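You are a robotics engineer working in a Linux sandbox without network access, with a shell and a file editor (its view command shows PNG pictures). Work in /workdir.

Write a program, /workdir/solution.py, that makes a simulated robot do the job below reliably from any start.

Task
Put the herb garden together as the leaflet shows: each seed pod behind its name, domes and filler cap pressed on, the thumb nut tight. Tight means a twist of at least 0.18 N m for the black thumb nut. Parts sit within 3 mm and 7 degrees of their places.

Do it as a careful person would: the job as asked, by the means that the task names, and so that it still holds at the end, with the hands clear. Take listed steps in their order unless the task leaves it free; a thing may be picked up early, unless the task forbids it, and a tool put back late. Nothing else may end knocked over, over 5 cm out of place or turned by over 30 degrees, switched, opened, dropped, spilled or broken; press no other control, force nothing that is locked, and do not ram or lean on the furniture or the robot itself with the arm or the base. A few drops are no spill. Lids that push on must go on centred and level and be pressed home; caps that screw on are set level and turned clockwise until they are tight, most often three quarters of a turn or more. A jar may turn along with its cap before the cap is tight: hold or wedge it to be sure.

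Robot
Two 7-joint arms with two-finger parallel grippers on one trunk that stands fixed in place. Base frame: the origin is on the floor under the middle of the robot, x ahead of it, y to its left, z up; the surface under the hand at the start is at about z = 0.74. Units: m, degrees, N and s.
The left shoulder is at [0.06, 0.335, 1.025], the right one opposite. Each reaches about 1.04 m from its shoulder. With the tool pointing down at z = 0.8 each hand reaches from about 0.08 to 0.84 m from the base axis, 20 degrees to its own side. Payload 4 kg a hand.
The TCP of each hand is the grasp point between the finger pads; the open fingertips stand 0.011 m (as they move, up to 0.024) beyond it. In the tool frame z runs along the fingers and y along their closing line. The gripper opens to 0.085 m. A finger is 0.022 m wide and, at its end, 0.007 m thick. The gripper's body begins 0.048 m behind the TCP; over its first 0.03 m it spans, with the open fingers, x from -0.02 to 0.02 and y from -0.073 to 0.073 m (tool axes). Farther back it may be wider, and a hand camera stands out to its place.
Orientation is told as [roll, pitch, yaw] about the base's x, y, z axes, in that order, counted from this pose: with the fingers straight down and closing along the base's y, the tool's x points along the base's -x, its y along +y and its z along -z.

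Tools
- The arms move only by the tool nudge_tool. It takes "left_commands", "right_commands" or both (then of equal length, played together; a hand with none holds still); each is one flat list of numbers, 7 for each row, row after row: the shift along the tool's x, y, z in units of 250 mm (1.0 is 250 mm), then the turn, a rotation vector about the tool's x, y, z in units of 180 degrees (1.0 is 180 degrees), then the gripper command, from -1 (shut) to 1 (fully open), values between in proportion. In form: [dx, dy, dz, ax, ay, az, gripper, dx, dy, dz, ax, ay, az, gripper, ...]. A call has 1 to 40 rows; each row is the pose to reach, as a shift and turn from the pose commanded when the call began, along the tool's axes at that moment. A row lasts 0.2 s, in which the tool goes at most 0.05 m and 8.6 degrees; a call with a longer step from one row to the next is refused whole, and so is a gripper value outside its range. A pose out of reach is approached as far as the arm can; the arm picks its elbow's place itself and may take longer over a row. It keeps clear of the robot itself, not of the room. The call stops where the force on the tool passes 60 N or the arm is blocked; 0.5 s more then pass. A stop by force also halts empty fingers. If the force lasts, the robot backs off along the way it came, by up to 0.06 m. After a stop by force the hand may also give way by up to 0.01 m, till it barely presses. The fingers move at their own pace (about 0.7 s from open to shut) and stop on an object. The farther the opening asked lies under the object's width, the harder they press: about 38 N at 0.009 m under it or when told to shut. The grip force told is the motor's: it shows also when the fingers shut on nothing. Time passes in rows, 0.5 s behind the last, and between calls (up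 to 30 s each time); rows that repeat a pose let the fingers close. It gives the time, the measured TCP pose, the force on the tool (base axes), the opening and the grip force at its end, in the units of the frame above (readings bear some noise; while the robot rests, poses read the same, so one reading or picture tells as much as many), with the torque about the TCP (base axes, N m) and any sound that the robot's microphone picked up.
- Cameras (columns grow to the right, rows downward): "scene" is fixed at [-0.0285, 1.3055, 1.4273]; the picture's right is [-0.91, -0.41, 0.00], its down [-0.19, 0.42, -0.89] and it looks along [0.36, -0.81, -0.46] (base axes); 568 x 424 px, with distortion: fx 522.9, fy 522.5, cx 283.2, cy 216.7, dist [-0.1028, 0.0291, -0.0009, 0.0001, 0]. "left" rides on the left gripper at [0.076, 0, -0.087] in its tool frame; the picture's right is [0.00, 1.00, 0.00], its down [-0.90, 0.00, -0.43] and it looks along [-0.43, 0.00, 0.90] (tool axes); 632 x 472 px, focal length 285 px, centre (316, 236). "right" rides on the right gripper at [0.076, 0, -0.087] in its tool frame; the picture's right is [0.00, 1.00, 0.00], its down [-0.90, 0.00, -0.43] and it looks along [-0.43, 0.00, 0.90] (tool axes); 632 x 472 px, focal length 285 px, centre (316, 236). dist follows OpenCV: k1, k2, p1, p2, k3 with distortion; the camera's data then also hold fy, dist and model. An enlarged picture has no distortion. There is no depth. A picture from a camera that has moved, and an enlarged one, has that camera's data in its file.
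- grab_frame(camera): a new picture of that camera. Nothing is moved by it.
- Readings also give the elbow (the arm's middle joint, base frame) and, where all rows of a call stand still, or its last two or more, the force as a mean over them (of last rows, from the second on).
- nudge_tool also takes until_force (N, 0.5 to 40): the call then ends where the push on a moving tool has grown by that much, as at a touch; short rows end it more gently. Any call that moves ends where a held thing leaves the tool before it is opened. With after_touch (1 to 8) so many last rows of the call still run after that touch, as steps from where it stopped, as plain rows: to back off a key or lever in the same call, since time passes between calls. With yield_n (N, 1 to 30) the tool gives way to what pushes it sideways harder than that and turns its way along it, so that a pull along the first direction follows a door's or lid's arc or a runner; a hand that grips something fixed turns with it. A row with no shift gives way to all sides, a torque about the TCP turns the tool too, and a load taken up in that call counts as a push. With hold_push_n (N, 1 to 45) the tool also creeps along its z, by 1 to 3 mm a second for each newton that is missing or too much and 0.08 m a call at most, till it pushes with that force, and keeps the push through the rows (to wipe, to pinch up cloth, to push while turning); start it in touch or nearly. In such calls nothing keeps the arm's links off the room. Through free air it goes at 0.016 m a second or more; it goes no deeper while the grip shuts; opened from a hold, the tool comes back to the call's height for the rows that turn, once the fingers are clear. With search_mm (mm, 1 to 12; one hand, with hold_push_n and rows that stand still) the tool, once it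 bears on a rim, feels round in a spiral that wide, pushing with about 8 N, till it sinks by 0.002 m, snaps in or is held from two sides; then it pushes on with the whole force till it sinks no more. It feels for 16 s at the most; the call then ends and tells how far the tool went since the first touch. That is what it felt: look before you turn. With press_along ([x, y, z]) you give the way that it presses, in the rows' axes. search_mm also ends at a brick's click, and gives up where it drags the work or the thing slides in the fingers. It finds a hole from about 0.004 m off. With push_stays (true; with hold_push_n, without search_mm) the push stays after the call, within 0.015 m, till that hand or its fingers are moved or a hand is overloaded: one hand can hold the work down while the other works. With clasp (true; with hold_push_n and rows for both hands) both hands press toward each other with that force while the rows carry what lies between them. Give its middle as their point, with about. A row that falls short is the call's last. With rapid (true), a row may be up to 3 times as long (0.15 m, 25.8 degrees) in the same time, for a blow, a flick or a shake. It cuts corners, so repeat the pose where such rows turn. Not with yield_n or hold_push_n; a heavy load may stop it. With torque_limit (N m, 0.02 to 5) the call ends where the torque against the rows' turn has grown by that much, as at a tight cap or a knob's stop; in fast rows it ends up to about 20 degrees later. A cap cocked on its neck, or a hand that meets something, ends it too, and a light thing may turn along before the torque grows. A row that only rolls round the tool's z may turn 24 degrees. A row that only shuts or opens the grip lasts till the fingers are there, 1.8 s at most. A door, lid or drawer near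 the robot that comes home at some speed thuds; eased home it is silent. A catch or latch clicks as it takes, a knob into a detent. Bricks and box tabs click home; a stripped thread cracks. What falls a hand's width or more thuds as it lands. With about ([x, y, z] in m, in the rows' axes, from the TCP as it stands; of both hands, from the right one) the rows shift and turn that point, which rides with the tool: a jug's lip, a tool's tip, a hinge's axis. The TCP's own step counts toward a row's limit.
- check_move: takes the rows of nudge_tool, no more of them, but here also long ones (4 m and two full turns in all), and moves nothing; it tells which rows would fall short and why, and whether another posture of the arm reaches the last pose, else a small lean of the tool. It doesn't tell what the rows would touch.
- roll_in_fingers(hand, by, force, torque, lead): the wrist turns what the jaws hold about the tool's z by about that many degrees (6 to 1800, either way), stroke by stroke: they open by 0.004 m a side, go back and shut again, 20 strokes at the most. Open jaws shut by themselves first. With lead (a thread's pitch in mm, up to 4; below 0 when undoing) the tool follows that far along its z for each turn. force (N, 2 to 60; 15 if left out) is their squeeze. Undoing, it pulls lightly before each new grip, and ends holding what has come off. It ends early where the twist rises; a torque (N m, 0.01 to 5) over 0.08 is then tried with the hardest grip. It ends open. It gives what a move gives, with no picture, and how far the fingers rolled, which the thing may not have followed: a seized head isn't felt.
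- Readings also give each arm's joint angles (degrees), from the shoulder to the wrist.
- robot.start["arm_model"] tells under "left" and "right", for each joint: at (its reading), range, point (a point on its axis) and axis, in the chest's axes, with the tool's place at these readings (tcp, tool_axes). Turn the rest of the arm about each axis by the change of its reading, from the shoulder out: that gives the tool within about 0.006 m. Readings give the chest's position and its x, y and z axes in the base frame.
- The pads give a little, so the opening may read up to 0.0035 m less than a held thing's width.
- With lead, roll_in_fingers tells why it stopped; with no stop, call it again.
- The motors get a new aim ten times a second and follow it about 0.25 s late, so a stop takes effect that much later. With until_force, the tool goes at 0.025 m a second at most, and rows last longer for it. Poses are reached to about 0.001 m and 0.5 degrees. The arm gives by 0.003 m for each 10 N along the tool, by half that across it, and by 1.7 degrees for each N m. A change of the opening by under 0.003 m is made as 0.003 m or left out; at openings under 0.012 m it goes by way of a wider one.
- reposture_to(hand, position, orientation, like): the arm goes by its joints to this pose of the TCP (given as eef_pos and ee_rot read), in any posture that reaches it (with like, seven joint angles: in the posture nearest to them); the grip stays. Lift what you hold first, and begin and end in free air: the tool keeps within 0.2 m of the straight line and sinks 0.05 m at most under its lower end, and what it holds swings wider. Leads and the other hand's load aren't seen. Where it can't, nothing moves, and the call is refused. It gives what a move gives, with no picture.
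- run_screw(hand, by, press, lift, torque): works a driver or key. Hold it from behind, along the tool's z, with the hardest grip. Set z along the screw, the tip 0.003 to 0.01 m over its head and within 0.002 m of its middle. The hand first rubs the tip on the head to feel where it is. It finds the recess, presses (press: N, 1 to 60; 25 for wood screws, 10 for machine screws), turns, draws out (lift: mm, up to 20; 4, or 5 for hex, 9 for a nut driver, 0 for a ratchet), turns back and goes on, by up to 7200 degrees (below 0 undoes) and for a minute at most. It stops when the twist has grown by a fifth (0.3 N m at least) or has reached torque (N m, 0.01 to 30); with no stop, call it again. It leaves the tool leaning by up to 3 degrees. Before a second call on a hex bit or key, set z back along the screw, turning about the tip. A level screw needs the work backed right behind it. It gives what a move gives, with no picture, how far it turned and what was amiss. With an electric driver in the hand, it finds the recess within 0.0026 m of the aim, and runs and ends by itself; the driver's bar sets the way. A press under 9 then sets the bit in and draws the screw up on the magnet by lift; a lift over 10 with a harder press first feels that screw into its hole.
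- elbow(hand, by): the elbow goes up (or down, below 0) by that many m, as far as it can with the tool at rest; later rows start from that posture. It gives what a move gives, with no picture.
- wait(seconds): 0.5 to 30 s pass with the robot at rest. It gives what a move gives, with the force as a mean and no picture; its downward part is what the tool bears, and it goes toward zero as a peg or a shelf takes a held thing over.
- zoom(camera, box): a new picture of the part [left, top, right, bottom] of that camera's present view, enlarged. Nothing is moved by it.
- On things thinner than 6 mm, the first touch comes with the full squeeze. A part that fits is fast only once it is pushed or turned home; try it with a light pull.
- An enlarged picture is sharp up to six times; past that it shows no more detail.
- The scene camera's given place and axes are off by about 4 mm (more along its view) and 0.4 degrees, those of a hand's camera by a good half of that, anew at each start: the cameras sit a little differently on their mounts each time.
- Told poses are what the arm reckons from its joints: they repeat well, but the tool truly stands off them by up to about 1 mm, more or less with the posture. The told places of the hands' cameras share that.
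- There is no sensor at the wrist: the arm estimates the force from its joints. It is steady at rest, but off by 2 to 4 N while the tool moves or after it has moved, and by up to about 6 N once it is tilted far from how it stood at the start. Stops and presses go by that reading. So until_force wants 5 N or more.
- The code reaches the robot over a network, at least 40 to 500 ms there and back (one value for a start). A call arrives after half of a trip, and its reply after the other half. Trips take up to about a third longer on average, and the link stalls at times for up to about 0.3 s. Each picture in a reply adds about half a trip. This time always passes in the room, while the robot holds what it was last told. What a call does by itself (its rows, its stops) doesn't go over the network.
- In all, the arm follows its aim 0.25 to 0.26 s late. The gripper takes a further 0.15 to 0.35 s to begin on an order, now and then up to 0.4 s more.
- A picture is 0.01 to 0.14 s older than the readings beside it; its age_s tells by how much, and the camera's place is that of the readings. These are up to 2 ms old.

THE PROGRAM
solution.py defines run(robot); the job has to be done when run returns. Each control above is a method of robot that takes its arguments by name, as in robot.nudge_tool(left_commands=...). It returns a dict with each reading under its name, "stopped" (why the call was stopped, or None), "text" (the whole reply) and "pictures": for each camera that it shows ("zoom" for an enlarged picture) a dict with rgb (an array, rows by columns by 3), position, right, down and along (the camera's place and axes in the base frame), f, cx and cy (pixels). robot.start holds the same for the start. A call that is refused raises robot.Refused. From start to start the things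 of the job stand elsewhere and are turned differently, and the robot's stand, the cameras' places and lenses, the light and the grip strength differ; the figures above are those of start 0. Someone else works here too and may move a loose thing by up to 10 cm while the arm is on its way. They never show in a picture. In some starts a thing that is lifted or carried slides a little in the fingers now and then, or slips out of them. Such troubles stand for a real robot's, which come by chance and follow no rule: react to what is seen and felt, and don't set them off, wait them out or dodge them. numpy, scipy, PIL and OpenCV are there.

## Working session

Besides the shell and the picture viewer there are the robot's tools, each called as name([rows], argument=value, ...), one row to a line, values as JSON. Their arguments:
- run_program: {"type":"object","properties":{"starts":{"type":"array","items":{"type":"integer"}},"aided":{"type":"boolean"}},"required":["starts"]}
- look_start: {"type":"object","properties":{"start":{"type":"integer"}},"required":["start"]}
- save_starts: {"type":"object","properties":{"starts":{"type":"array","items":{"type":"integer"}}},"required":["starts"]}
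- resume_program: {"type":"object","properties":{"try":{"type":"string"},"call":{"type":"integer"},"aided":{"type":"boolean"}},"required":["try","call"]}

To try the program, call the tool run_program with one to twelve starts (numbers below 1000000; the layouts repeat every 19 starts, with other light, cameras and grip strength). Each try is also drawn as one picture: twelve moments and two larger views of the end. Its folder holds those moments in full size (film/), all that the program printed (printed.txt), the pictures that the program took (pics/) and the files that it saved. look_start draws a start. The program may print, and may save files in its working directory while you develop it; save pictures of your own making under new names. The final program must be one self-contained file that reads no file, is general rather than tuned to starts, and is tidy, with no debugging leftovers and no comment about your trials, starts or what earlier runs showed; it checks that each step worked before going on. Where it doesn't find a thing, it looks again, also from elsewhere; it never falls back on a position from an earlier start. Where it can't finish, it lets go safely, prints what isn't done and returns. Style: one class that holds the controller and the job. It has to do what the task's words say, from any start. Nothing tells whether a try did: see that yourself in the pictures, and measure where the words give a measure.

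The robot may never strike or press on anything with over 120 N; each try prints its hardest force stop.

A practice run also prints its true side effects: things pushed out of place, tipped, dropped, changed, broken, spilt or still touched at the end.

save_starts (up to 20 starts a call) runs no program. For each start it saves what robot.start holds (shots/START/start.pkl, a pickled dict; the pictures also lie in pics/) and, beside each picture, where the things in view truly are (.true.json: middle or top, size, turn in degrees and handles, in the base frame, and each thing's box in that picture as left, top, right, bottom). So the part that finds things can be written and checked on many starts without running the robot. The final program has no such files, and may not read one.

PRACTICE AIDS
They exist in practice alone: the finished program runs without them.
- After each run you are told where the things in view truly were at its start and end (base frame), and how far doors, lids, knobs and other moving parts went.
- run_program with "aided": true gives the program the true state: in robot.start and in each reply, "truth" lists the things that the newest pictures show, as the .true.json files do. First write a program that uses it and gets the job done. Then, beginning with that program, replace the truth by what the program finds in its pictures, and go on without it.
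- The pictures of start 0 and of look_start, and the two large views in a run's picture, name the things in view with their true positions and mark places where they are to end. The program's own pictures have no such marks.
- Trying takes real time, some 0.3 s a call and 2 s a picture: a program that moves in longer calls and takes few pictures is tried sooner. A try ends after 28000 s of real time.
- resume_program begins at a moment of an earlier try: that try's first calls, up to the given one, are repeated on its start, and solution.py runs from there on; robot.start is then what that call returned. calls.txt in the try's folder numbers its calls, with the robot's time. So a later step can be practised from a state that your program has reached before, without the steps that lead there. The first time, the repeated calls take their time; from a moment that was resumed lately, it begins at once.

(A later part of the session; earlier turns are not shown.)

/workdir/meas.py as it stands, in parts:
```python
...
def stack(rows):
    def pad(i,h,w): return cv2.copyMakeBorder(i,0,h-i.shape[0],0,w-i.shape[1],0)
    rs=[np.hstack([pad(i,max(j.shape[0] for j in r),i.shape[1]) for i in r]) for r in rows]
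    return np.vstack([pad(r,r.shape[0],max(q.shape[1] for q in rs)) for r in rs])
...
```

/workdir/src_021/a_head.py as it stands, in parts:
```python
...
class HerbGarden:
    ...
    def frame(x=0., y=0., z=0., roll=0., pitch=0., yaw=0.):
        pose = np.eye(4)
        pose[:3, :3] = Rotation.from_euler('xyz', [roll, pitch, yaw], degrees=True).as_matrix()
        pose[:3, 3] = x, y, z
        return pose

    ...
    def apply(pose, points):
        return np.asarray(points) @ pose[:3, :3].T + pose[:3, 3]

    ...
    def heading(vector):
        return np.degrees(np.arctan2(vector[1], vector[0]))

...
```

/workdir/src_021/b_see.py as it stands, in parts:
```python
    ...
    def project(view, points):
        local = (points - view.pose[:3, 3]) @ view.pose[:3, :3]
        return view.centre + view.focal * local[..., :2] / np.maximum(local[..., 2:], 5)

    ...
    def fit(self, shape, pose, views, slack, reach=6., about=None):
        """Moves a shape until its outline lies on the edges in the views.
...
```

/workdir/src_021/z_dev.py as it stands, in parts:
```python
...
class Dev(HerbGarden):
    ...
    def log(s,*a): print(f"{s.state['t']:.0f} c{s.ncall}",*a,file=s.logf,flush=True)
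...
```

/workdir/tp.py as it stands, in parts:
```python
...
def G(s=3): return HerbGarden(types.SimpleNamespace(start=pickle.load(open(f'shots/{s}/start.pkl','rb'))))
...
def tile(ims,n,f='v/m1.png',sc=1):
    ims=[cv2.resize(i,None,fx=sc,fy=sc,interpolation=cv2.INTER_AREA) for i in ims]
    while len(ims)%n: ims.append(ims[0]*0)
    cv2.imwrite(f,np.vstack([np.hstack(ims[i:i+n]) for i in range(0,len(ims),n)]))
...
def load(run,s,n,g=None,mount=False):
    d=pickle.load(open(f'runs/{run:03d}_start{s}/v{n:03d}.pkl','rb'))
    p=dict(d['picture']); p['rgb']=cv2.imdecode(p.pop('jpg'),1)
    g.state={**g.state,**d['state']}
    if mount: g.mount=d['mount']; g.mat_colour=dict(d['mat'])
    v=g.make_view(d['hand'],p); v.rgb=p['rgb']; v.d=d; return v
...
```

```bash
cd /workdir; ls -d runs/016_*; for d in runs/016_*; do echo $d; tail -42 $d/log.txt | sed -E 's/\[[-0-9., ]+\] \[([-0-9., ]+)\] F \[[-0-9., ]+\]/[\1]/' | grep -v SPY | cut -c1-130; done
```

```text
runs/016_start20
runs/016_start30
runs/016_start34
runs/016_start37
runs/016_start20
392 c195   . l 5  [-0.2, 2.6, 8.9] Tz 0.0 g 40.0 0.1 q7 110.9  
394 c196   . l 6 {'until_force': 6} [-0.5, 3.0, 8.4] Tz 0.06 g 40.0 0.1 q7 110.7  
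395 c197   . l 1  [-0.5, 3.0, 8.4] Tz 0.16 g 24.0 46.2 q7 110.6  
397 c198   . l 4  [-0.7, 2.9, 11.4] Tz -0.41 g 24.0 45.8 q7 107.6  
398 c199   . l 1  [-0.7, 2.9, 12.0] Tz 0.02 g 40.0 0.0 q7 107.2  
398 c199 straighten  (137s)
398 c199 install nut ================ (705s)
400 c200   . l 5  [0.0, 0.3, 12.1] Tz -0.15 g 40.0 0.0 q7 102.2  
401 c201   . l 1  [0.0, 0.3, 12.1] Tz -0.14 g 43.2 0.1 q7 102.2  
402 c202   . l 2  [0.3, -0.1, 12.0] Tz 0.04 g 43.2 0.0 q7 101.7  
404 c203   . l 7 {'until_force': 6} [-0.2, 0.1, 12.0] Tz 0.04 g 43.2 0.0 q7 100.4  
404 c204 view 52 left 
406 c205   . l 1  [-0.2, 0.1, 12.0] Tz 0.06 g 30.0 45.8 q7 100.4  
407 c206   . l 2  [-0.3, 0.0, 9.3] Tz 0.27 g 30.0 45.9 q7 102.8  
407 c207 view 53 left 
409 c208   . l 2  [-0.3, 0.2, 6.2] Tz 0.13 g 29.5 45.9 q7 105.8  
409 c209 view 54 left 
410 c210   . l 2  [-0.3, 0.1, 3.4] Tz 0.3 g 29.5 45.1 q7 107.9  
410 c211 view 55 left 
412 c212   . l 2  [-0.2, -0.1, 0.6] Tz 0.16 g 29.3 46.4 q7 110.5  
412 c213 view 56 left 
413 c214   . l 2  [-0.3, -0.1, -2.2] Tz 0.27 g 29.5 45.9 q7 113.0  
413 c215 view 57 left 
415 c216   . l 2  [-0.3, -0.1, -5.3] Tz 0.46 g 29.5 45.3 q7 115.9  
415 c217 view 58 left 
416 c218   . l 2  [-0.3, -0.1, -8.3] Tz 0.52 g 29.5 45.9 q7 118.8  
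416 c219 view 59 left 
418 c220   . l 2  [-0.3, -0.1, -11.1] Tz 0.47 g 29.5 45.6 q7 121.3  
418 c221 view 60 left 
419 c222   . l 1  [-0.3, -0.1, -12.1] Tz -0.07 g 42.0 0.1 q7 122.2  
420 c223   . l 2  [-0.3, 0.0, -12.1] Tz -0.15 g 42.0 0.1 q7 124.2  
425 c224   . l 18  [0.0, 0.1, 118.8] Tz -0.22 g 42.0 0.1 q7 66.9  
runs/016_start30
409 c205   . r 5  [-0.9, 2.1, 175.0] Tz 0.13 g 40.3 0.1 q7 -10.4  
410 c206   . r 6 {'until_force': 6} [-0.8, 2.6, 175.0] Tz 0.17 g 40.3 0.1 q7 -9.6  
412 c207   . r 1  [-0.8, 2.6, 175.0] Tz 0.18 g 24.1 39.8 q7 -9.6  
413 c208   . r 4  [-0.7, 2.4, 177.4] Tz -0.14 g 24.1 39.5 q7 -7.5  
415 c209   . r 1  [-0.7, 2.4, 177.9] Tz 0.16 g 40.3 0.1 q7 -7.0  
415 c209 straighten  (137s)
415 c209 install nut ================ (783s)
416 c210   . r 5  [-0.1, 0.1, 177.9] Tz 0.17 g 40.3 0.1 q7 -8.5  
418 c211   . r 1  [-0.1, 0.1, 177.9] Tz 0.17 g 43.3 0.0 q7 -8.5  
419 c212   . r 2  [-0.1, 0.1, 177.9] Tz 0.12 g 43.3 0.1 q7 -8.2  
421 c213   . r 7 {'until_force': 6} [-0.1, 0.1, 177.9] Tz 0.31 g 43.3 0.1 q7 -7.2  
421 c214 view 53 right 
422 c215   . r 1  [0.4, 0.1, 177.9] Tz 0.21 g 30.0 40.3 q7 -7.6  
423 c216   . r 2  [0.3, 0.0, 175.4] Tz 0.45 g 30.0 40.2 q7 -9.8  
423 c217 view 54 right 
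425 c218   . r 2  [0.2, 0.2, 172.5] Tz 0.41 g 29.6 39.7 q7 -12.4  
425 c219 view 55 right 
426 c220   . r 2  [0.1, 0.0, 169.4] Tz 0.33 g 29.6 39.8 q7 -15.1  
426 c221 view 56 right 
427 c222   . r 2  [0.1, 0.1, 166.2] Tz 0.38 g 29.2 39.7 q7 -18.0  
427 c223 view 57 right 
429 c224   . r 2  [0.0, 0.1, 163.5] Tz 0.51 g 29.6 39.8 q7 -20.5  
429 c225 view 58 right 
430 c226   . r 2  [0.0, 0.0, 160.9] Tz 0.61 g 29.6 39.5 q7 -22.9  
430 c227 view 59 right 
431 c228   . r 2  [0.0, 0.0, 157.8] Tz 0.6 g 29.6 39.3 q7 -25.1  
431 c229 view 60 right 
433 c230   . r 2  [0.0, 0.0, 154.9] Tz 0.76 g 29.6 38.7 q7 -27.8  
433 c231 view 61 right 
434 c232   . r 1  [0.0, 0.0, 153.9] Tz 0.23 g 42.2 0.0 q7 -28.7  
435 c233   . r 2  [0.0, 0.0, 153.9] Tz 0.0 g 42.2 0.1 q7 -30.6  
438 c234   . r 12  [0.0, 0.0, 98.4] Tz 0.11 g 42.2 0.0 q7 -27.3  
runs/016_start34
444 c208   . r 1  [-0.9, 2.9, -179.7] Tz 0.07 g 40.1 0.0 q7 -9.1  
446 c209   . r 5  [0.2, 0.4, 179.4] Tz -0.03 g 40.1 0.1 q7 -14.7  
446 c210 view 60 right straighten
446 c210 askew -1.0 0.6234817813765182 0.8674033149171271 157
446 c211 view 61 right straighten
446 c211 straighten  (80s)
446 c211 install nut ================ (666s)
449 c212   . r 2  [0.1, -0.3, 179.5] Tz 0.12 g 40.1 0.0 q7 -14.6  
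450 c213   . r 1  [0.1, -0.2, 179.5] Tz 0.1 g 43.1 0.0 q7 -14.6  
451 c214   . r 2  [-0.1, 0.0, 179.5] Tz 0.11 g 43.1 0.1 q7 -14.1  
454 c215   . r 7 {'until_force': 6} [-0.1, 0.0, 179.5] Tz 0.26 g 43.1 0.0 q7 -12.3  
454 c216 view 62 right 
456 c217   . r 1  [-0.1, 0.0, 179.4] Tz 0.28 g 29.6 43.8 q7 -12.3  
457 c218   . r 2  [-0.2, 0.1, 176.5] Tz 0.36 g 29.6 43.7 q7 -15.1  
457 c219 view 63 right 
459 c220   . r 2  [-0.1, 0.3, 173.8] Tz 0.42 g 29.3 43.7 q7 -17.7  
459 c221 view 64 right 
460 c222   . r 2  [-0.2, 0.4, 170.8] Tz 0.34 g 29.3 43.8 q7 -20.4  
460 c223 view 65 right 
462 c224   . r 2  [-0.1, 0.2, 167.9] Tz 0.55 g 29.6 43.4 q7 -23.3  
462 c225 view 66 right 
464 c226   . r 2  [-0.1, 0.1, 165.1] Tz 0.44 g 29.6 43.9 q7 -26.1  
464 c227 view 67 right 
466 c228   . r 2  [-0.1, 0.1, 161.9] Tz 0.44 g 29.6 43.7 q7 -29.1  
466 c229 view 68 right 
468 c230   . r 2  [-0.2, 0.2, 159.0] Tz 0.49 g 29.6 43.5 q7 -31.8  
468 c231 view 69 right 
469 c232   . r 2  [-0.3, 0.2, 156.0] Tz 0.4 g 29.6 43.6 q7 -34.6  
469 c233 view 70 right 
471 c234   . r 1  [0.2, 0.0, 155.3] Tz -0.01 g 42.0 0.1 q7 -35.4  
472 c235   . r 2  [0.1, 0.1, 155.4] Tz -0.06 g 42.0 0.2 q7 -37.5  
476 c236   . r 13  [-0.1, -0.3, 100.6] Tz 0.05 g 42.0 0.0 q7 -30.6  
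runs/016_start37
391 c204   . r 5  [-0.9, 3.1, -85.9] Tz -0.14 g 40.5 0.1 q7 65.4  
393 c205   . r 7 {'until_force': 6} [-0.3, 3.2, -85.5] Tz -0.24 g 40.5 0.1 q7 66.8  
395 c206   . r 1  [-0.3, 3.2, -85.5] Tz -0.25 g 23.9 38.7 q7 66.8  
396 c207   . r 4  [-0.1, 3.0, -83.1] Tz -0.56 g 23.9 38.7 q7 68.7  
398 c208   . r 1  [-0.4, 3.3, -82.6] Tz -0.2 g 40.5 0.0 q7 69.5  
398 c208 straighten  (152s)
398 c208 install nut ================ (673s)
402 c209   . r 16  [0.2, 0.0, -140.9] Tz -0.08 g 40.5 0.0 q7 73.9  
406 c210   . l 14  [0.0, 0.0, 118.7] Tz -0.07 g 42.4 0.1 q7 9.1  
408 c211   . l 1  [0.0, -0.1, 118.6] Tz -0.01 g 42.4 0.1 q7 9.1  
409 c212   . l 2  [0.0, -0.1, 118.7] Tz -0.02 g 42.4 0.0 q7 8.9  
411 c213   . l 7 {'until_force': 6} [0.0, -0.1, 118.7] Tz 0.02 g 42.4 0.1 q7 6.9  
411 c214 view 52 left 
413 c215   . l 1  [0.1, 0.1, 118.6] Tz 0.02 g 29.5 39.0 q7 7.0  
414 c216   . l 2  [0.2, 0.0, 116.0] Tz 0.17 g 29.5 38.8 q7 9.6  
414 c217 view 53 left 
415 c218   . l 2  [0.0, 0.1, 112.9] Tz 0.21 g 29.3 38.6 q7 12.2  
415 c219 view 54 left 
417 c220   . l 2  [0.0, 0.1, 110.1] Tz 0.25 g 29.5 39.0 q7 14.9  
417 c221 view 55 left 
418 c222   . l 2  [-0.1, 0.1, 107.3] Tz 0.36 g 29.5 38.7 q7 17.4  
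418 c223 view 56 left 
420 c224   . l 2  [0.0, 0.2, 104.3] Tz 0.33 g 29.5 39.2 q7 20.3  
420 c225 view 57 left 
421 c226   . l 2  [0.0, 0.2, 101.5] Tz 0.47 g 29.5 38.8 q7 22.9  
421 c227 view 58 left 
423 c228   . l 2  [0.0, 0.2, 98.3] Tz 0.44 g 29.5 38.9 q7 25.9  
423 c229 view 59 left 
424 c230   . l 2  [0.0, 0.2, 95.2] Tz 0.33 g 29.5 39.2 q7 28.8  
424 c231 view 60 left 
426 c232   . l 1  [0.0, 0.2, 94.6] Tz -0.08 g 42.0 0.0 q7 29.3  
427 c233   . l 2  [0.0, 0.2, 94.6] Tz -0.12 g 42.0 0.0 q7 31.3  
430 c234   . l 14  [0.0, 0.0, 156.5] Tz 0.09 g 42.0 0.1 q7 38.0  
```

```bash
cd /workdir; cat > t45.py <<'E'
from tp import *
import re
ims=[]
for s in range(57,69):
    L=open(f'runs/021_start{s}/log.txt').read()
    ns=[int(n) for n in re.findall(r'view (\d+) \w+ locate_hood|view (\d+) \w+ straighten',L) for n in n if n]
    ns=[ns[0],ns[2]] if len(ns)>=4 else ns
    g=G(s%19); out=[]
    for n in ns:
        v=load(21,s,n,g,True); P={k:p for k,p,_ in v.d['parts']}
        r=g.fit(g.shapes['nut'],P['nut'],[v],(3,3,0,0,0,0),5); c=r.pose
        tr=P['trough']; base=g.frame(*c[:3,3],yaw=g.heading(tr[:3,0]))
        a=np.radians(np.arange(0,360,1.)); rr=np.arange(10,20,.1)
        best=[]
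        for z in(15.2,):
            pts=np.stack([np.outer(np.cos(a),rr),np.outer(np.sin(a),rr),np.full((360,len(rr)),z)],-1)
            px=g.project(v,g.apply(base,pts)).astype(np.float32)
            im=cv2.remap(v.rgb.mean(2).astype(np.float32),px,None,cv2.INTER_CUBIC)
            prof=im[:,35:65].mean(1); F=np.fft.rfft(prof-prof.mean()); k=6+np.abs(F[6:30]).argmax()
            out.append((int(k),round(abs(F[k])/180,1),round(-np.degrees(np.angle(F[k]))/k,1)))
        u=g.project(v,c[:3,3]+(0,0,15))
        if s<61: ims.append(cv2.resize(cv2.getRectSubPix(v.rgb[:,:,::-1].copy(),(80,80),(float(u[0]),float(u[1]))),(400,400),interpolation=cv2.INTER_CUBIC))
    print(s,ns,out)
tile(ims,4)
E
python t45.py
```

```text
57 [91, 92] [(9, np.float32(8.6), np.float64(6.7)), (7, np.float32(9.0), np.float64(18.0))]
58 [90, 91] [(12, np.float32(6.4), np.float64(-3.9)), (12, np.float32(7.1), np.float64(-1.5))]
59 [90, 91] [(17, np.float32(5.6), np.float64(3.5)), (13, np.float32(5.8), np.float64(-7.5))]
60 [102, 103] [(13, np.float32(7.0), np.float64(-7.4)), (7, np.float32(10.7), np.float64(8.5))]
61 [93, 94] [(12, np.float32(7.2), np.float64(-3.7)), (13, np.float32(5.3), np.float64(-3.8))]
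62 [90, 91] [(12, np.float32(6.9), np.float64(-4.3)), (14, np.float32(5.7), np.float64(-12.8))]
63 [103, 104] [(12, np.float32(6.3), np.float64(10.6)), (12, np.float32(6.7), np.float64(11.9))]
64 [90, 91] [(12, np.float32(8.1), np.float64(-7.5)), (12, np.float32(9.3), np.float64(-3.9))]
65 [90, 91] [(12, np.float32(5.7), np.float64(-5.2)), (15, np.float32(6.2), np.float64(-7.1))]
66 [91, 92] [(12, np.float32(9.1), np.float64(-4.3)), (12, np.float32(8.1), np.float64(-1.2))]
67 [91, 92] [(15, np.float32(6.0), np.float64(-8.1)), (7, np.float32(6.1), np.float64(10.5))]
68 [90, 91] [(13, np.float32(7.3), np.float64(-9.9)), (13, np.float32(6.6), np.float64(-5.7))]
```

View /workdir/v/m1.png

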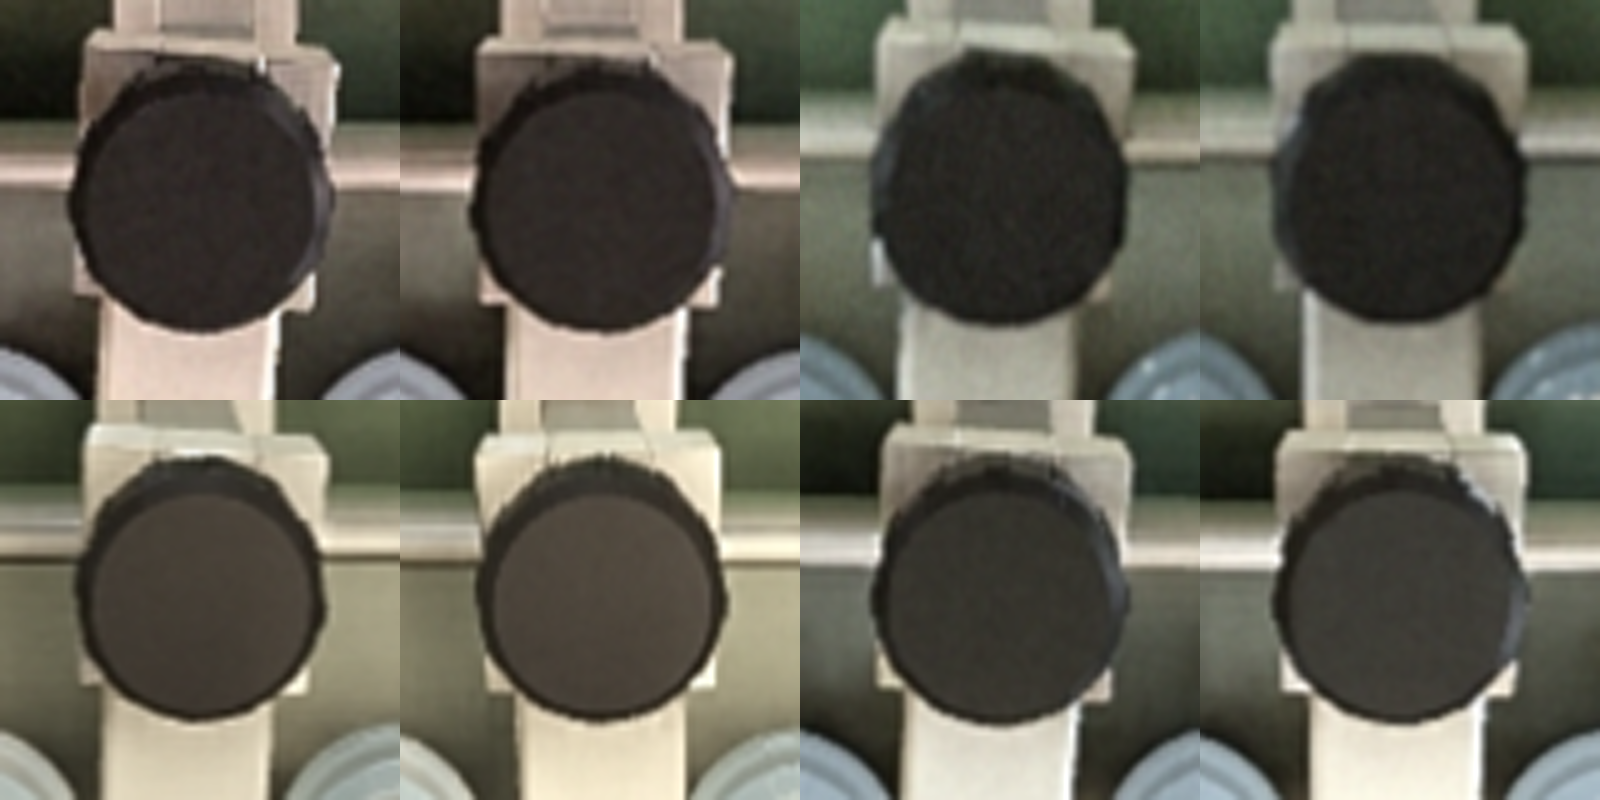

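```bash
cd /workdir; python - <<'E'
import pickle,cv2,numpy as np
ims=[]
for n in (52,53,54,56,58,60):
    d=pickle.load(open(f'runs/016_start37/v{n:03d}.pkl','rb')); im=cv2.imdecode(d['picture']['jpg'],1)[:,:,::-1].copy(); print(n,im.shape,d['picture']['f']); 
    im=(255*(im/255.)**.55).astype(np.uint8); cv2.putText(im,str(n),(5,25),0,.9,(0,255,255),2); ims.append(im)
cv2.imwrite('v/m1.png',np.vstack([np.hstack(ims[:3]),np.hstack(ims[3:])]))
E
ls t*.py | xargs grep -l -i "nut" | tr '\n' ' '; grep -n "nut" start0/pics/*.true.json 2>/dev/null | head -3; ls shots/0/pics
```

```text
52 (472, 632, 3) 1050.2
53 (472, 632, 3) 1046.5
54 (472, 632, 3) 1050.2
56 (472, 632, 3) 1046.5
58 (472, 632, 3) 1046.5
60 (472, 632, 3) 1050.2
t16.py t19.py t20.py t22.py t23.py t28.py t29.py t35.py t45.py t7.py 000_left.json
000_left.png
000_left.true.json
000_right.json
000_right.png
000_right.true.json
000_scene.json
000_scene.png
000_scene.true.json
```

View /workdir/v/m1.png

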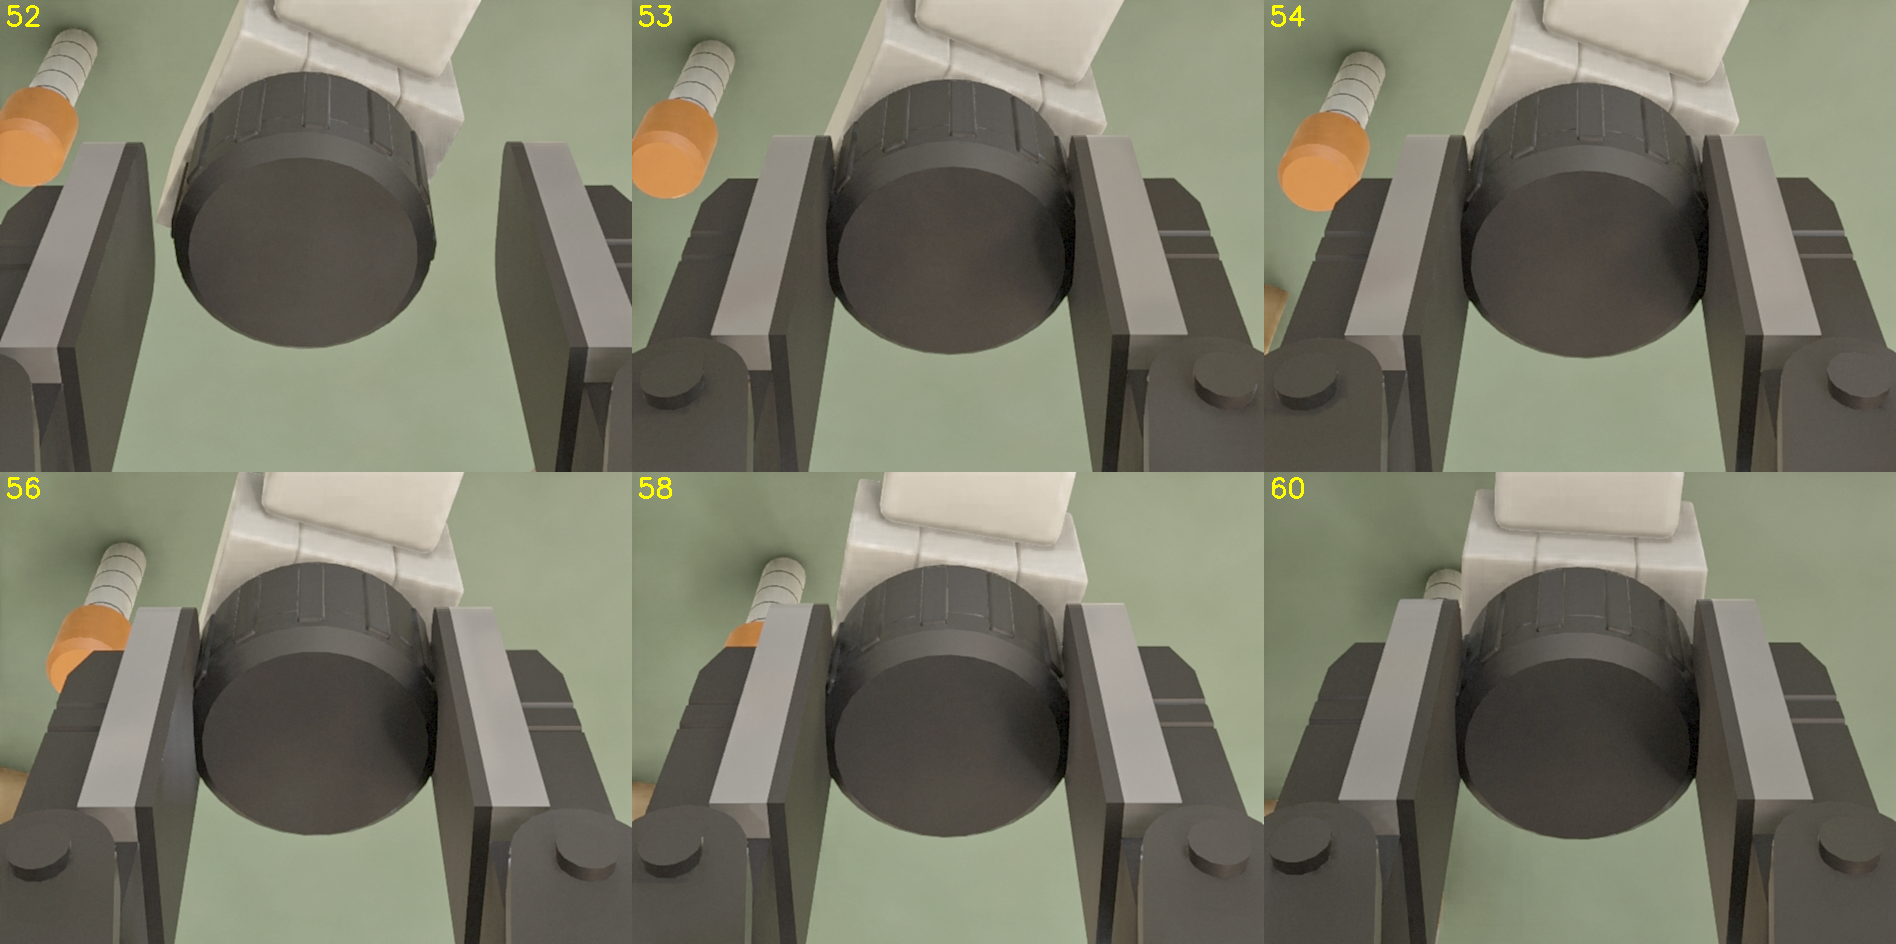

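```bash
cd /workdir; for s in 37 20; do d=runs/016_start$s; echo $d; n=$(grep -n "tighten" $d/log.txt | tail -1 | cut -d: -f1); sed -n "$((n-48)),$((n+26))p" $d/log.txt | sed -E 's/\[[-0-9.]+, [-0-9.]+, ([-0-9.]+)\] \[([-0-9., ]+)\] F \[[-0-9., ]+\]/z\1 [\2]/' | grep -v " view " | cut -c1-130; done
```

```text
runs/016_start37
266 c135   . l 1  z970.4 [-0.1, -0.7, 36.3] Tz -0.01 g 42.4 0.1 q7 83.0  
270 c136   . l 11  z969.6 [0.3, 0.1, -63.7] Tz -0.08 g 42.4 0.0 q7 -122.7  
272 c137   . l 1  z969.3 [0.3, 0.1, -63.9] Tz -0.04 g 29.5 17.8 q7 -122.6  
276 c138   . l 11  z968.4 [0.4, -0.5, 35.7] Tz -0.11 g 29.5 18.0 q7 83.9  
278 c139   . l 1  z968.5 [0.0, -0.7, 35.8] Tz -0.1 g 42.4 0.1 q7 83.5  
282 c140   . l 11  z969.9 [0.4, 0.1, -63.7] Tz 0.04 g 42.4 0.0 q7 -122.8  
284 c141   . l 1  z969.7 [0.4, 0.1, -63.9] Tz 0.04 g 29.5 18.1 q7 -122.8  
289 c142   . l 11  z970.1 [0.3, -0.6, 36.1] Tz -0.1 g 29.5 17.9 q7 83.5  
291 c143   . l 1  z969.9 [0.0, -0.4, 36.3] Tz 0.02 g 42.0 0.2 q7 83.3  
295 c144   . l 11  z969.7 [0.5, 0.3, -64.1] Tz -0.05 g 42.0 0.0 q7 -122.7  
297 c145   . l 1  z969.8 [0.5, 0.3, -64.1] Tz -0.04 g 30.0 22.1 q7 -122.7  
301 c146   . l 11  z969.4 [0.5, -0.5, 35.7] Tz 0.03 g 30.0 22.4 q7 83.9  
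301 c147 SPY trough[553, -46, 776] y6.0 t0 post[547, 12, 861] y-84.0 t1 hood[552, -36, 928] y6.0 t4
303 c148   . l 1  z969.4 [0.4, -0.5, 35.8] Tz 0.03 g 30.0 38.3 q7 83.8  
304 c149   . l 5  z969.3 [0.6, -0.5, 16.1] Tz 0.1 g 30.0 37.6 q7 102.4  
306 c150   . l 1  z970.1 [0.2, -0.5, 16.1] Tz -0.01 g 42.0 0.1 q7 102.4  
306 c150 resists False (20s)
307 c151   . l 1  z970.1 [0.2, -0.5, 16.1] Tz -0.01 g 42.0 0.1 q7 102.4  
311 c152   . l 12  z969.7 [0.6, 0.1, -64.1] Tz 0.03 g 42.0 0.0 q7 -120.3  
313 c153   . l 1  z969.1 [0.5, 0.2, -64.2] Tz 0.07 g 29.5 18.3 q7 -120.2  
317 c154   . l 11  z968.7 [0.4, -0.5, 35.9] Tz -0.16 g 29.5 17.8 q7 84.0  
317 c155 SPY trough[553, -46, 776] y6.0 t0 post[547, 12, 861] y-84.0 t1 hood[550, -36, 929] y4.0 t2
319 c156   . l 1  z968.8 [0.2, -0.7, 35.6] Tz -0.19 g 29.5 37.3 q7 84.0  
320 c157   . l 5  z968.8 [0.4, -0.5, 16.0] Tz -0.08 g 29.5 37.5 q7 102.5  
322 c158   . l 1  z969.2 [0.3, -0.6, 16.1] Tz -0.12 g 41.6 0.2 q7 102.6  
322 c158 resists False (19s)
323 c159   . l 1  z969.0 [0.4, -0.6, 16.0] Tz -0.11 g 41.6 0.1 q7 102.6  
328 c160   . l 12  z969.8 [0.5, 0.2, -64.2] Tz 0.05 g 41.6 0.1 q7 -122.8  
329 c161   . l 1  z970.8 [0.5, 0.2, -64.2] Tz 0.04 g 29.5 18.6 q7 -122.9  
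334 c162   . l 11  z970.6 [0.3, -0.2, 36.0] Tz 0.12 g 30.0 22.1 q7 83.6  
334 c163 SPY trough[553, -46, 776] y6.0 t0 post[548, 13, 861] y-86.0 t1 hood[550, -34, 930] y1.0 t1
335 c164   . l 1  z970.7 [0.3, -0.3, 36.2] Tz 0.04 g 30.0 37.2 q7 83.4  
337 c165   . l 5  z970.7 [0.3, -0.3, 16.7] Tz 0.34 g 29.5 35.4 q7 101.9  
338 c166   . l 1  z970.1 [0.2, -0.4, 15.7] Tz -0.03 g 42.4 0.0 q7 102.6  
338 c166 resists True (17s)
338 c167 SPY trough[553, -46, 776] y6.0 t0 post[548, 12, 861] y-84.0 t1 hood[551, -35, 929] y3.0 t1
338 c168 SPY trough[553, -46, 776] y6.0 t0 post[548, 12, 861] y-84.0 t1 hood[551, -35, 929] y3.0 t1
340 c169   . l 1  z970.2 [0.3, -0.4, 15.7] Tz -0.03 g 30.0 38.3 q7 102.6  
342 c170   . l 5  z970.1 [0.6, -0.2, -3.0] Tz 0.57 g 29.5 38.8 q7 120.0  
344 c171   . l 1  z970.1 [0.4, -0.3, -2.7] Tz -0.02 g 42.4 0.0 q7 119.7  
344 c171 resists True (20s)
344 c172 SPY trough[553, -46, 776] y6.0 t0 post[547, 12, 861] y-84.0 t1 hood[549, -35, 929] y3.0 t1
344 c172 tighten  (414s)
345 c173   . l 2  z1015.3 [0.4, -0.2, -4.2] Tz -0.08 g 42.4 0.1 q7 124.0  
345 c174 is_seated ('nut', True, [1.0, 2.43, 0.86], '') (0s)
345 c174 inspect  (4s)
345 c174 plan_pick ('hood', ('right', 270, 0, 40, 5.0)) (0s)
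350 c175   . l 17  z1068.9 [-0.2, 0.3, 118.8] Tz 0.07 g 42.4 0.0 q7 68.5  
355 c176   . r 21  z1047.9 [0.3, -0.1, -142.8] Tz -0.18 g 40.5 0.0 q7 22.6  
357 c177   . r 8  z1039.4 [0.1, -0.1, -83.4] Tz -0.13 g 40.5 0.1 q7 65.7  
357 c178 askew -3.3 0.7125506072874493 0.9222222222222223 166
357 c179 SPY trough[553, -46, 776] y6.0 t0 post[547, 12, 861] y-84.0 t1 hood[549, -35, 929] y3.0 t1
360 c180   . r 5  z970.6 [0.1, 3.4, -87.0] Tz -0.07 g 40.5 0.1 q7 64.8  
362 c181   . r 6 {'until_force': 6} z945.0 [0.1, 3.4, -87.0] Tz -0.15 g 40.5 0.2 q7 64.9  
363 c182   . r 1  z945.0 [0.1, 3.4, -87.0] Tz -0.16 g 23.9 39.1 q7 64.9  
364 c183   . r 4  z945.6 [0.2, 3.0, -83.7] Tz -0.56 g 23.9 38.7 q7 67.6  
366 c184   . r 1  z945.7 [-0.1, 3.3, -82.7] Tz -0.14 g 40.5 0.0 q7 69.0  
368 c185   . r 5  z1038.7 [0.4, 0.3, -83.7] Tz -0.34 g 40.5 0.0 q7 65.4  
368 c186 askew -2.7 0.6721991701244814 0.8715083798882681 156
368 c187 SPY trough[553, -46, 776] y6.0 t0 post[548, 12, 861] y-84.0 t1 hood[551, -35, 929] y4.0 t1
370 c188   . r 5  z971.4 [-0.2, 2.9, -86.5] Tz -0.19 g 40.5 0.0 q7 65.2  
372 c189   . r 7 {'until_force': 6} z945.2 [-0.3, 3.5, -86.5] Tz -0.16 g 40.5 0.1 q7 65.8  
374 c190   . r 1  z945.1 [-0.3, 3.5, -86.5] Tz -0.15 g 23.9 39.0 q7 65.8  
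375 c191   . r 4  z945.4 [-0.2, 3.1, -83.3] Tz -0.55 g 23.9 38.9 q7 68.3  
runs/016_start20
279 c128   . l 1  z967.3 [0.1, 0.3, 35.7] Tz -0.04 g 42.0 0.0 q7 75.5  
283 c129   . l 11  z968.3 [-0.2, 0.2, -64.6] Tz -0.07 g 42.0 0.0 q7 -116.0  
284 c130   . l 1  z968.0 [-0.4, 0.2, -64.7] Tz 0.13 g 30.0 17.7 q7 -115.8  
288 c131   . l 11  z967.3 [0.1, 0.3, 35.3] Tz 0.0 g 29.5 17.1 q7 75.6  
290 c132   . l 1  z967.8 [0.1, 0.2, 35.2] Tz -0.15 g 42.0 0.0 q7 75.8  
294 c133   . l 11  z967.6 [-0.2, 0.1, -64.3] Tz 0.01 g 42.0 0.0 q7 -116.0  
296 c134   . l 1  z967.2 [-0.3, 0.2, -64.5] Tz 0.0 g 29.5 17.0 q7 -115.9  
300 c135   . l 11  z967.2 [0.0, 0.1, 35.5] Tz -0.13 g 29.5 17.1 q7 75.2  
301 c136   . l 1  z967.1 [0.1, 0.1, 35.6] Tz -0.16 g 42.4 0.0 q7 75.1  
305 c137   . l 11  z967.3 [-0.4, 0.0, -64.6] Tz 0.09 g 42.4 0.1 q7 -115.6  
307 c138   . l 1  z967.4 [-0.4, 0.0, -64.7] Tz 0.06 g 29.5 16.7 q7 -115.6  
311 c139   . l 11  z968.0 [0.1, 0.1, 35.1] Tz -0.06 g 29.5 16.6 q7 75.6  
311 c140 SPY trough[558, 39, 776] y101.0 t0 post[501, 27, 862] y-169.0 t1 hood[548, 36, 929] y101.0 t3
313 c141   . l 1  z967.4 [0.1, 0.5, 35.2] Tz -0.07 g 29.5 43.7 q7 75.8  
315 c142   . l 5  z967.3 [-0.2, 0.6, 15.2] Tz 0.0 g 29.5 43.5 q7 94.4  
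316 c143   . l 1  z968.4 [0.0, 0.1, 15.2] Tz -0.08 g 42.0 0.0 q7 94.2  
316 c143 resists False (19s)
317 c144   . l 1  z968.1 [0.0, 0.1, 15.2] Tz -0.08 g 42.0 0.2 q7 94.2  
322 c145   . l 12  z967.4 [-0.3, -0.1, -64.2] Tz 0.02 g 42.0 0.0 q7 -114.9  
323 c146   . l 1  z967.1 [-0.3, 0.1, -64.4] Tz -0.03 g 29.5 17.6 q7 -115.0  
327 c147   . l 11  z966.7 [0.0, 0.2, 35.4] Tz -0.05 g 29.5 17.5 q7 77.0  
327 c148 SPY trough[558, 39, 776] y101.0 t0 post[501, 27, 861] y-169.0 t1 hood[548, 35, 929] y99.0 t2
330 c149   . l 1  z966.7 [0.0, 0.1, 35.4] Tz -0.07 g 29.5 44.4 q7 76.9  
331 c150   . l 5  z966.8 [-0.2, 0.3, 15.6] Tz 0.01 g 29.5 43.8 q7 95.5  
333 c151   . l 1  z967.3 [0.0, 0.4, 15.3] Tz 0.07 g 42.0 0.1 q7 95.9  
333 c151 resists False (23s)
334 c152   . l 1  z967.3 [0.0, 0.4, 15.3] Tz 0.07 g 42.0 0.1 q7 96.0  
339 c153   . l 12  z967.7 [-0.1, 0.0, -64.5] Tz -0.06 g 42.0 0.0 q7 -114.0  
340 c154   . l 1  z967.2 [-0.2, 0.1, -64.6] Tz 0.06 g 29.5 17.6 q7 -113.9  
344 c155   . l 11  z967.6 [0.3, 0.3, 35.8] Tz 0.24 g 29.5 17.0 q7 78.9  
344 c156 SPY trough[558, 39, 776] y101.0 t0 post[500, 27, 861] y-171.0 t1 hood[546, 31, 930] y96.0 t1
346 c157   . l 1  z967.6 [0.3, 0.2, 35.6] Tz 0.2 g 29.5 44.0 q7 78.9  
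348 c158   . l 5  z967.5 [0.2, 0.6, 16.5] Tz 0.47 g 30.0 45.3 q7 96.8  
349 c159   . l 1  z967.5 [0.2, 0.7, 15.4] Tz -0.13 g 42.0 0.0 q7 97.7  
349 c159 resists True (22s)
349 c160 SPY trough[558, 39, 776] y101.0 t0 post[501, 27, 861] y-169.0 t1 hood[548, 34, 929] y98.0 t1
349 c161 SPY trough[558, 39, 776] y101.0 t0 post[501, 27, 861] y-169.0 t1 hood[548, 34, 929] y98.0 t1
351 c162   . l 1  z967.7 [0.2, 0.7, 15.4] Tz -0.15 g 30.0 45.5 q7 97.8  
353 c163   . l 5  z967.7 [-0.1, 0.5, -3.7] Tz 0.37 g 29.5 46.0 q7 114.8  
354 c164   . l 1  z967.2 [-0.1, 0.5, -4.5] Tz -0.04 g 42.0 0.0 q7 115.5  
354 c164 resists True (20s)
354 c165 SPY trough[558, 39, 776] y101.0 t0 post[501, 27, 861] y-169.0 t1 hood[548, 34, 929] y98.0 t1
354 c165 tighten  (422s)
356 c166   . l 2  z1012.9 [-0.1, 0.5, -4.4] Tz -0.08 g 42.0 0.0 q7 118.1  
356 c167 is_seated ('nut', True, [0.98, 1.18, 0.54], '') (0s)
356 c167 inspect  (6s)
356 c167 plan_pick ('hood', ('left', 270, 0, 40, 4.7)) (0s)
357 c168   . l 3  z1036.3 [0.0, 0.4, 11.5] Tz 0.03 g 39.1 0.1 q7 110.5  
357 c169 askew -3.3 0.7408906882591093 1.0 179
357 c170 SPY trough[558, 39, 776] y101.0 t0 post[501, 27, 861] y-169.0 t1 hood[548, 34, 929] y98.0 t1
360 c171   . l 5  z970.1 [0.2, 2.7, 8.3] Tz 0.22 g 39.1 0.1 q7 111.9  
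362 c172   . l 6 {'until_force': 6} z945.6 [0.3, 3.4, 7.8] Tz 0.12 g 39.1 0.0 q7 111.3  
363 c173   . l 1  z945.7 [0.3, 3.4, 7.8] Tz 0.12 g 24.0 46.1 q7 111.3  
365 c174   . l 4  z946.2 [0.2, 2.9, 11.2] Tz -0.45 g 24.0 45.9 q7 107.7  
366 c175   . l 1  z945.6 [0.2, 2.9, 12.2] Tz 0.02 g 40.0 0.0 q7 106.8  
368 c176   . l 5  z1037.1 [0.1, 0.5, 11.3] Tz -0.07 g 40.0 0.1 q7 111.0  
368 c177 askew -3.1 0.728744939271255 0.864406779661017 153
368 c178 SPY trough[558, 39, 776] y101.0 t0 post[500, 28, 861] y-169.0 t1 hood[547, 35, 929] y98.0 t1
371 c179   . l 5  z969.6 [-0.2, 2.8, 8.2] Tz 0.12 g 40.0 0.1 q7 112.0  
373 c180   . l 6 {'until_force': 6} z946.0 [-0.5, 3.2, 8.2] Tz 0.12 g 40.0 0.0 q7 110.7  
374 c181   . l 1  z946.1 [-0.5, 3.2, 8.2] Tz 0.15 g 24.0 45.8 q7 110.7  
376 c182   . l 4  z946.4 [-0.5, 2.8, 11.6] Tz -0.46 g 24.0 45.3 q7 107.2  
377 c183   . l 1  z945.6 [-0.4, 3.0, 12.3] Tz 0.06 g 40.0 0.0 q7 106.7  
379 c184   . l 5  z1037.2 [-0.1, 0.6, 11.8] Tz -0.02 g 40.0 0.1 q7 110.8  
```

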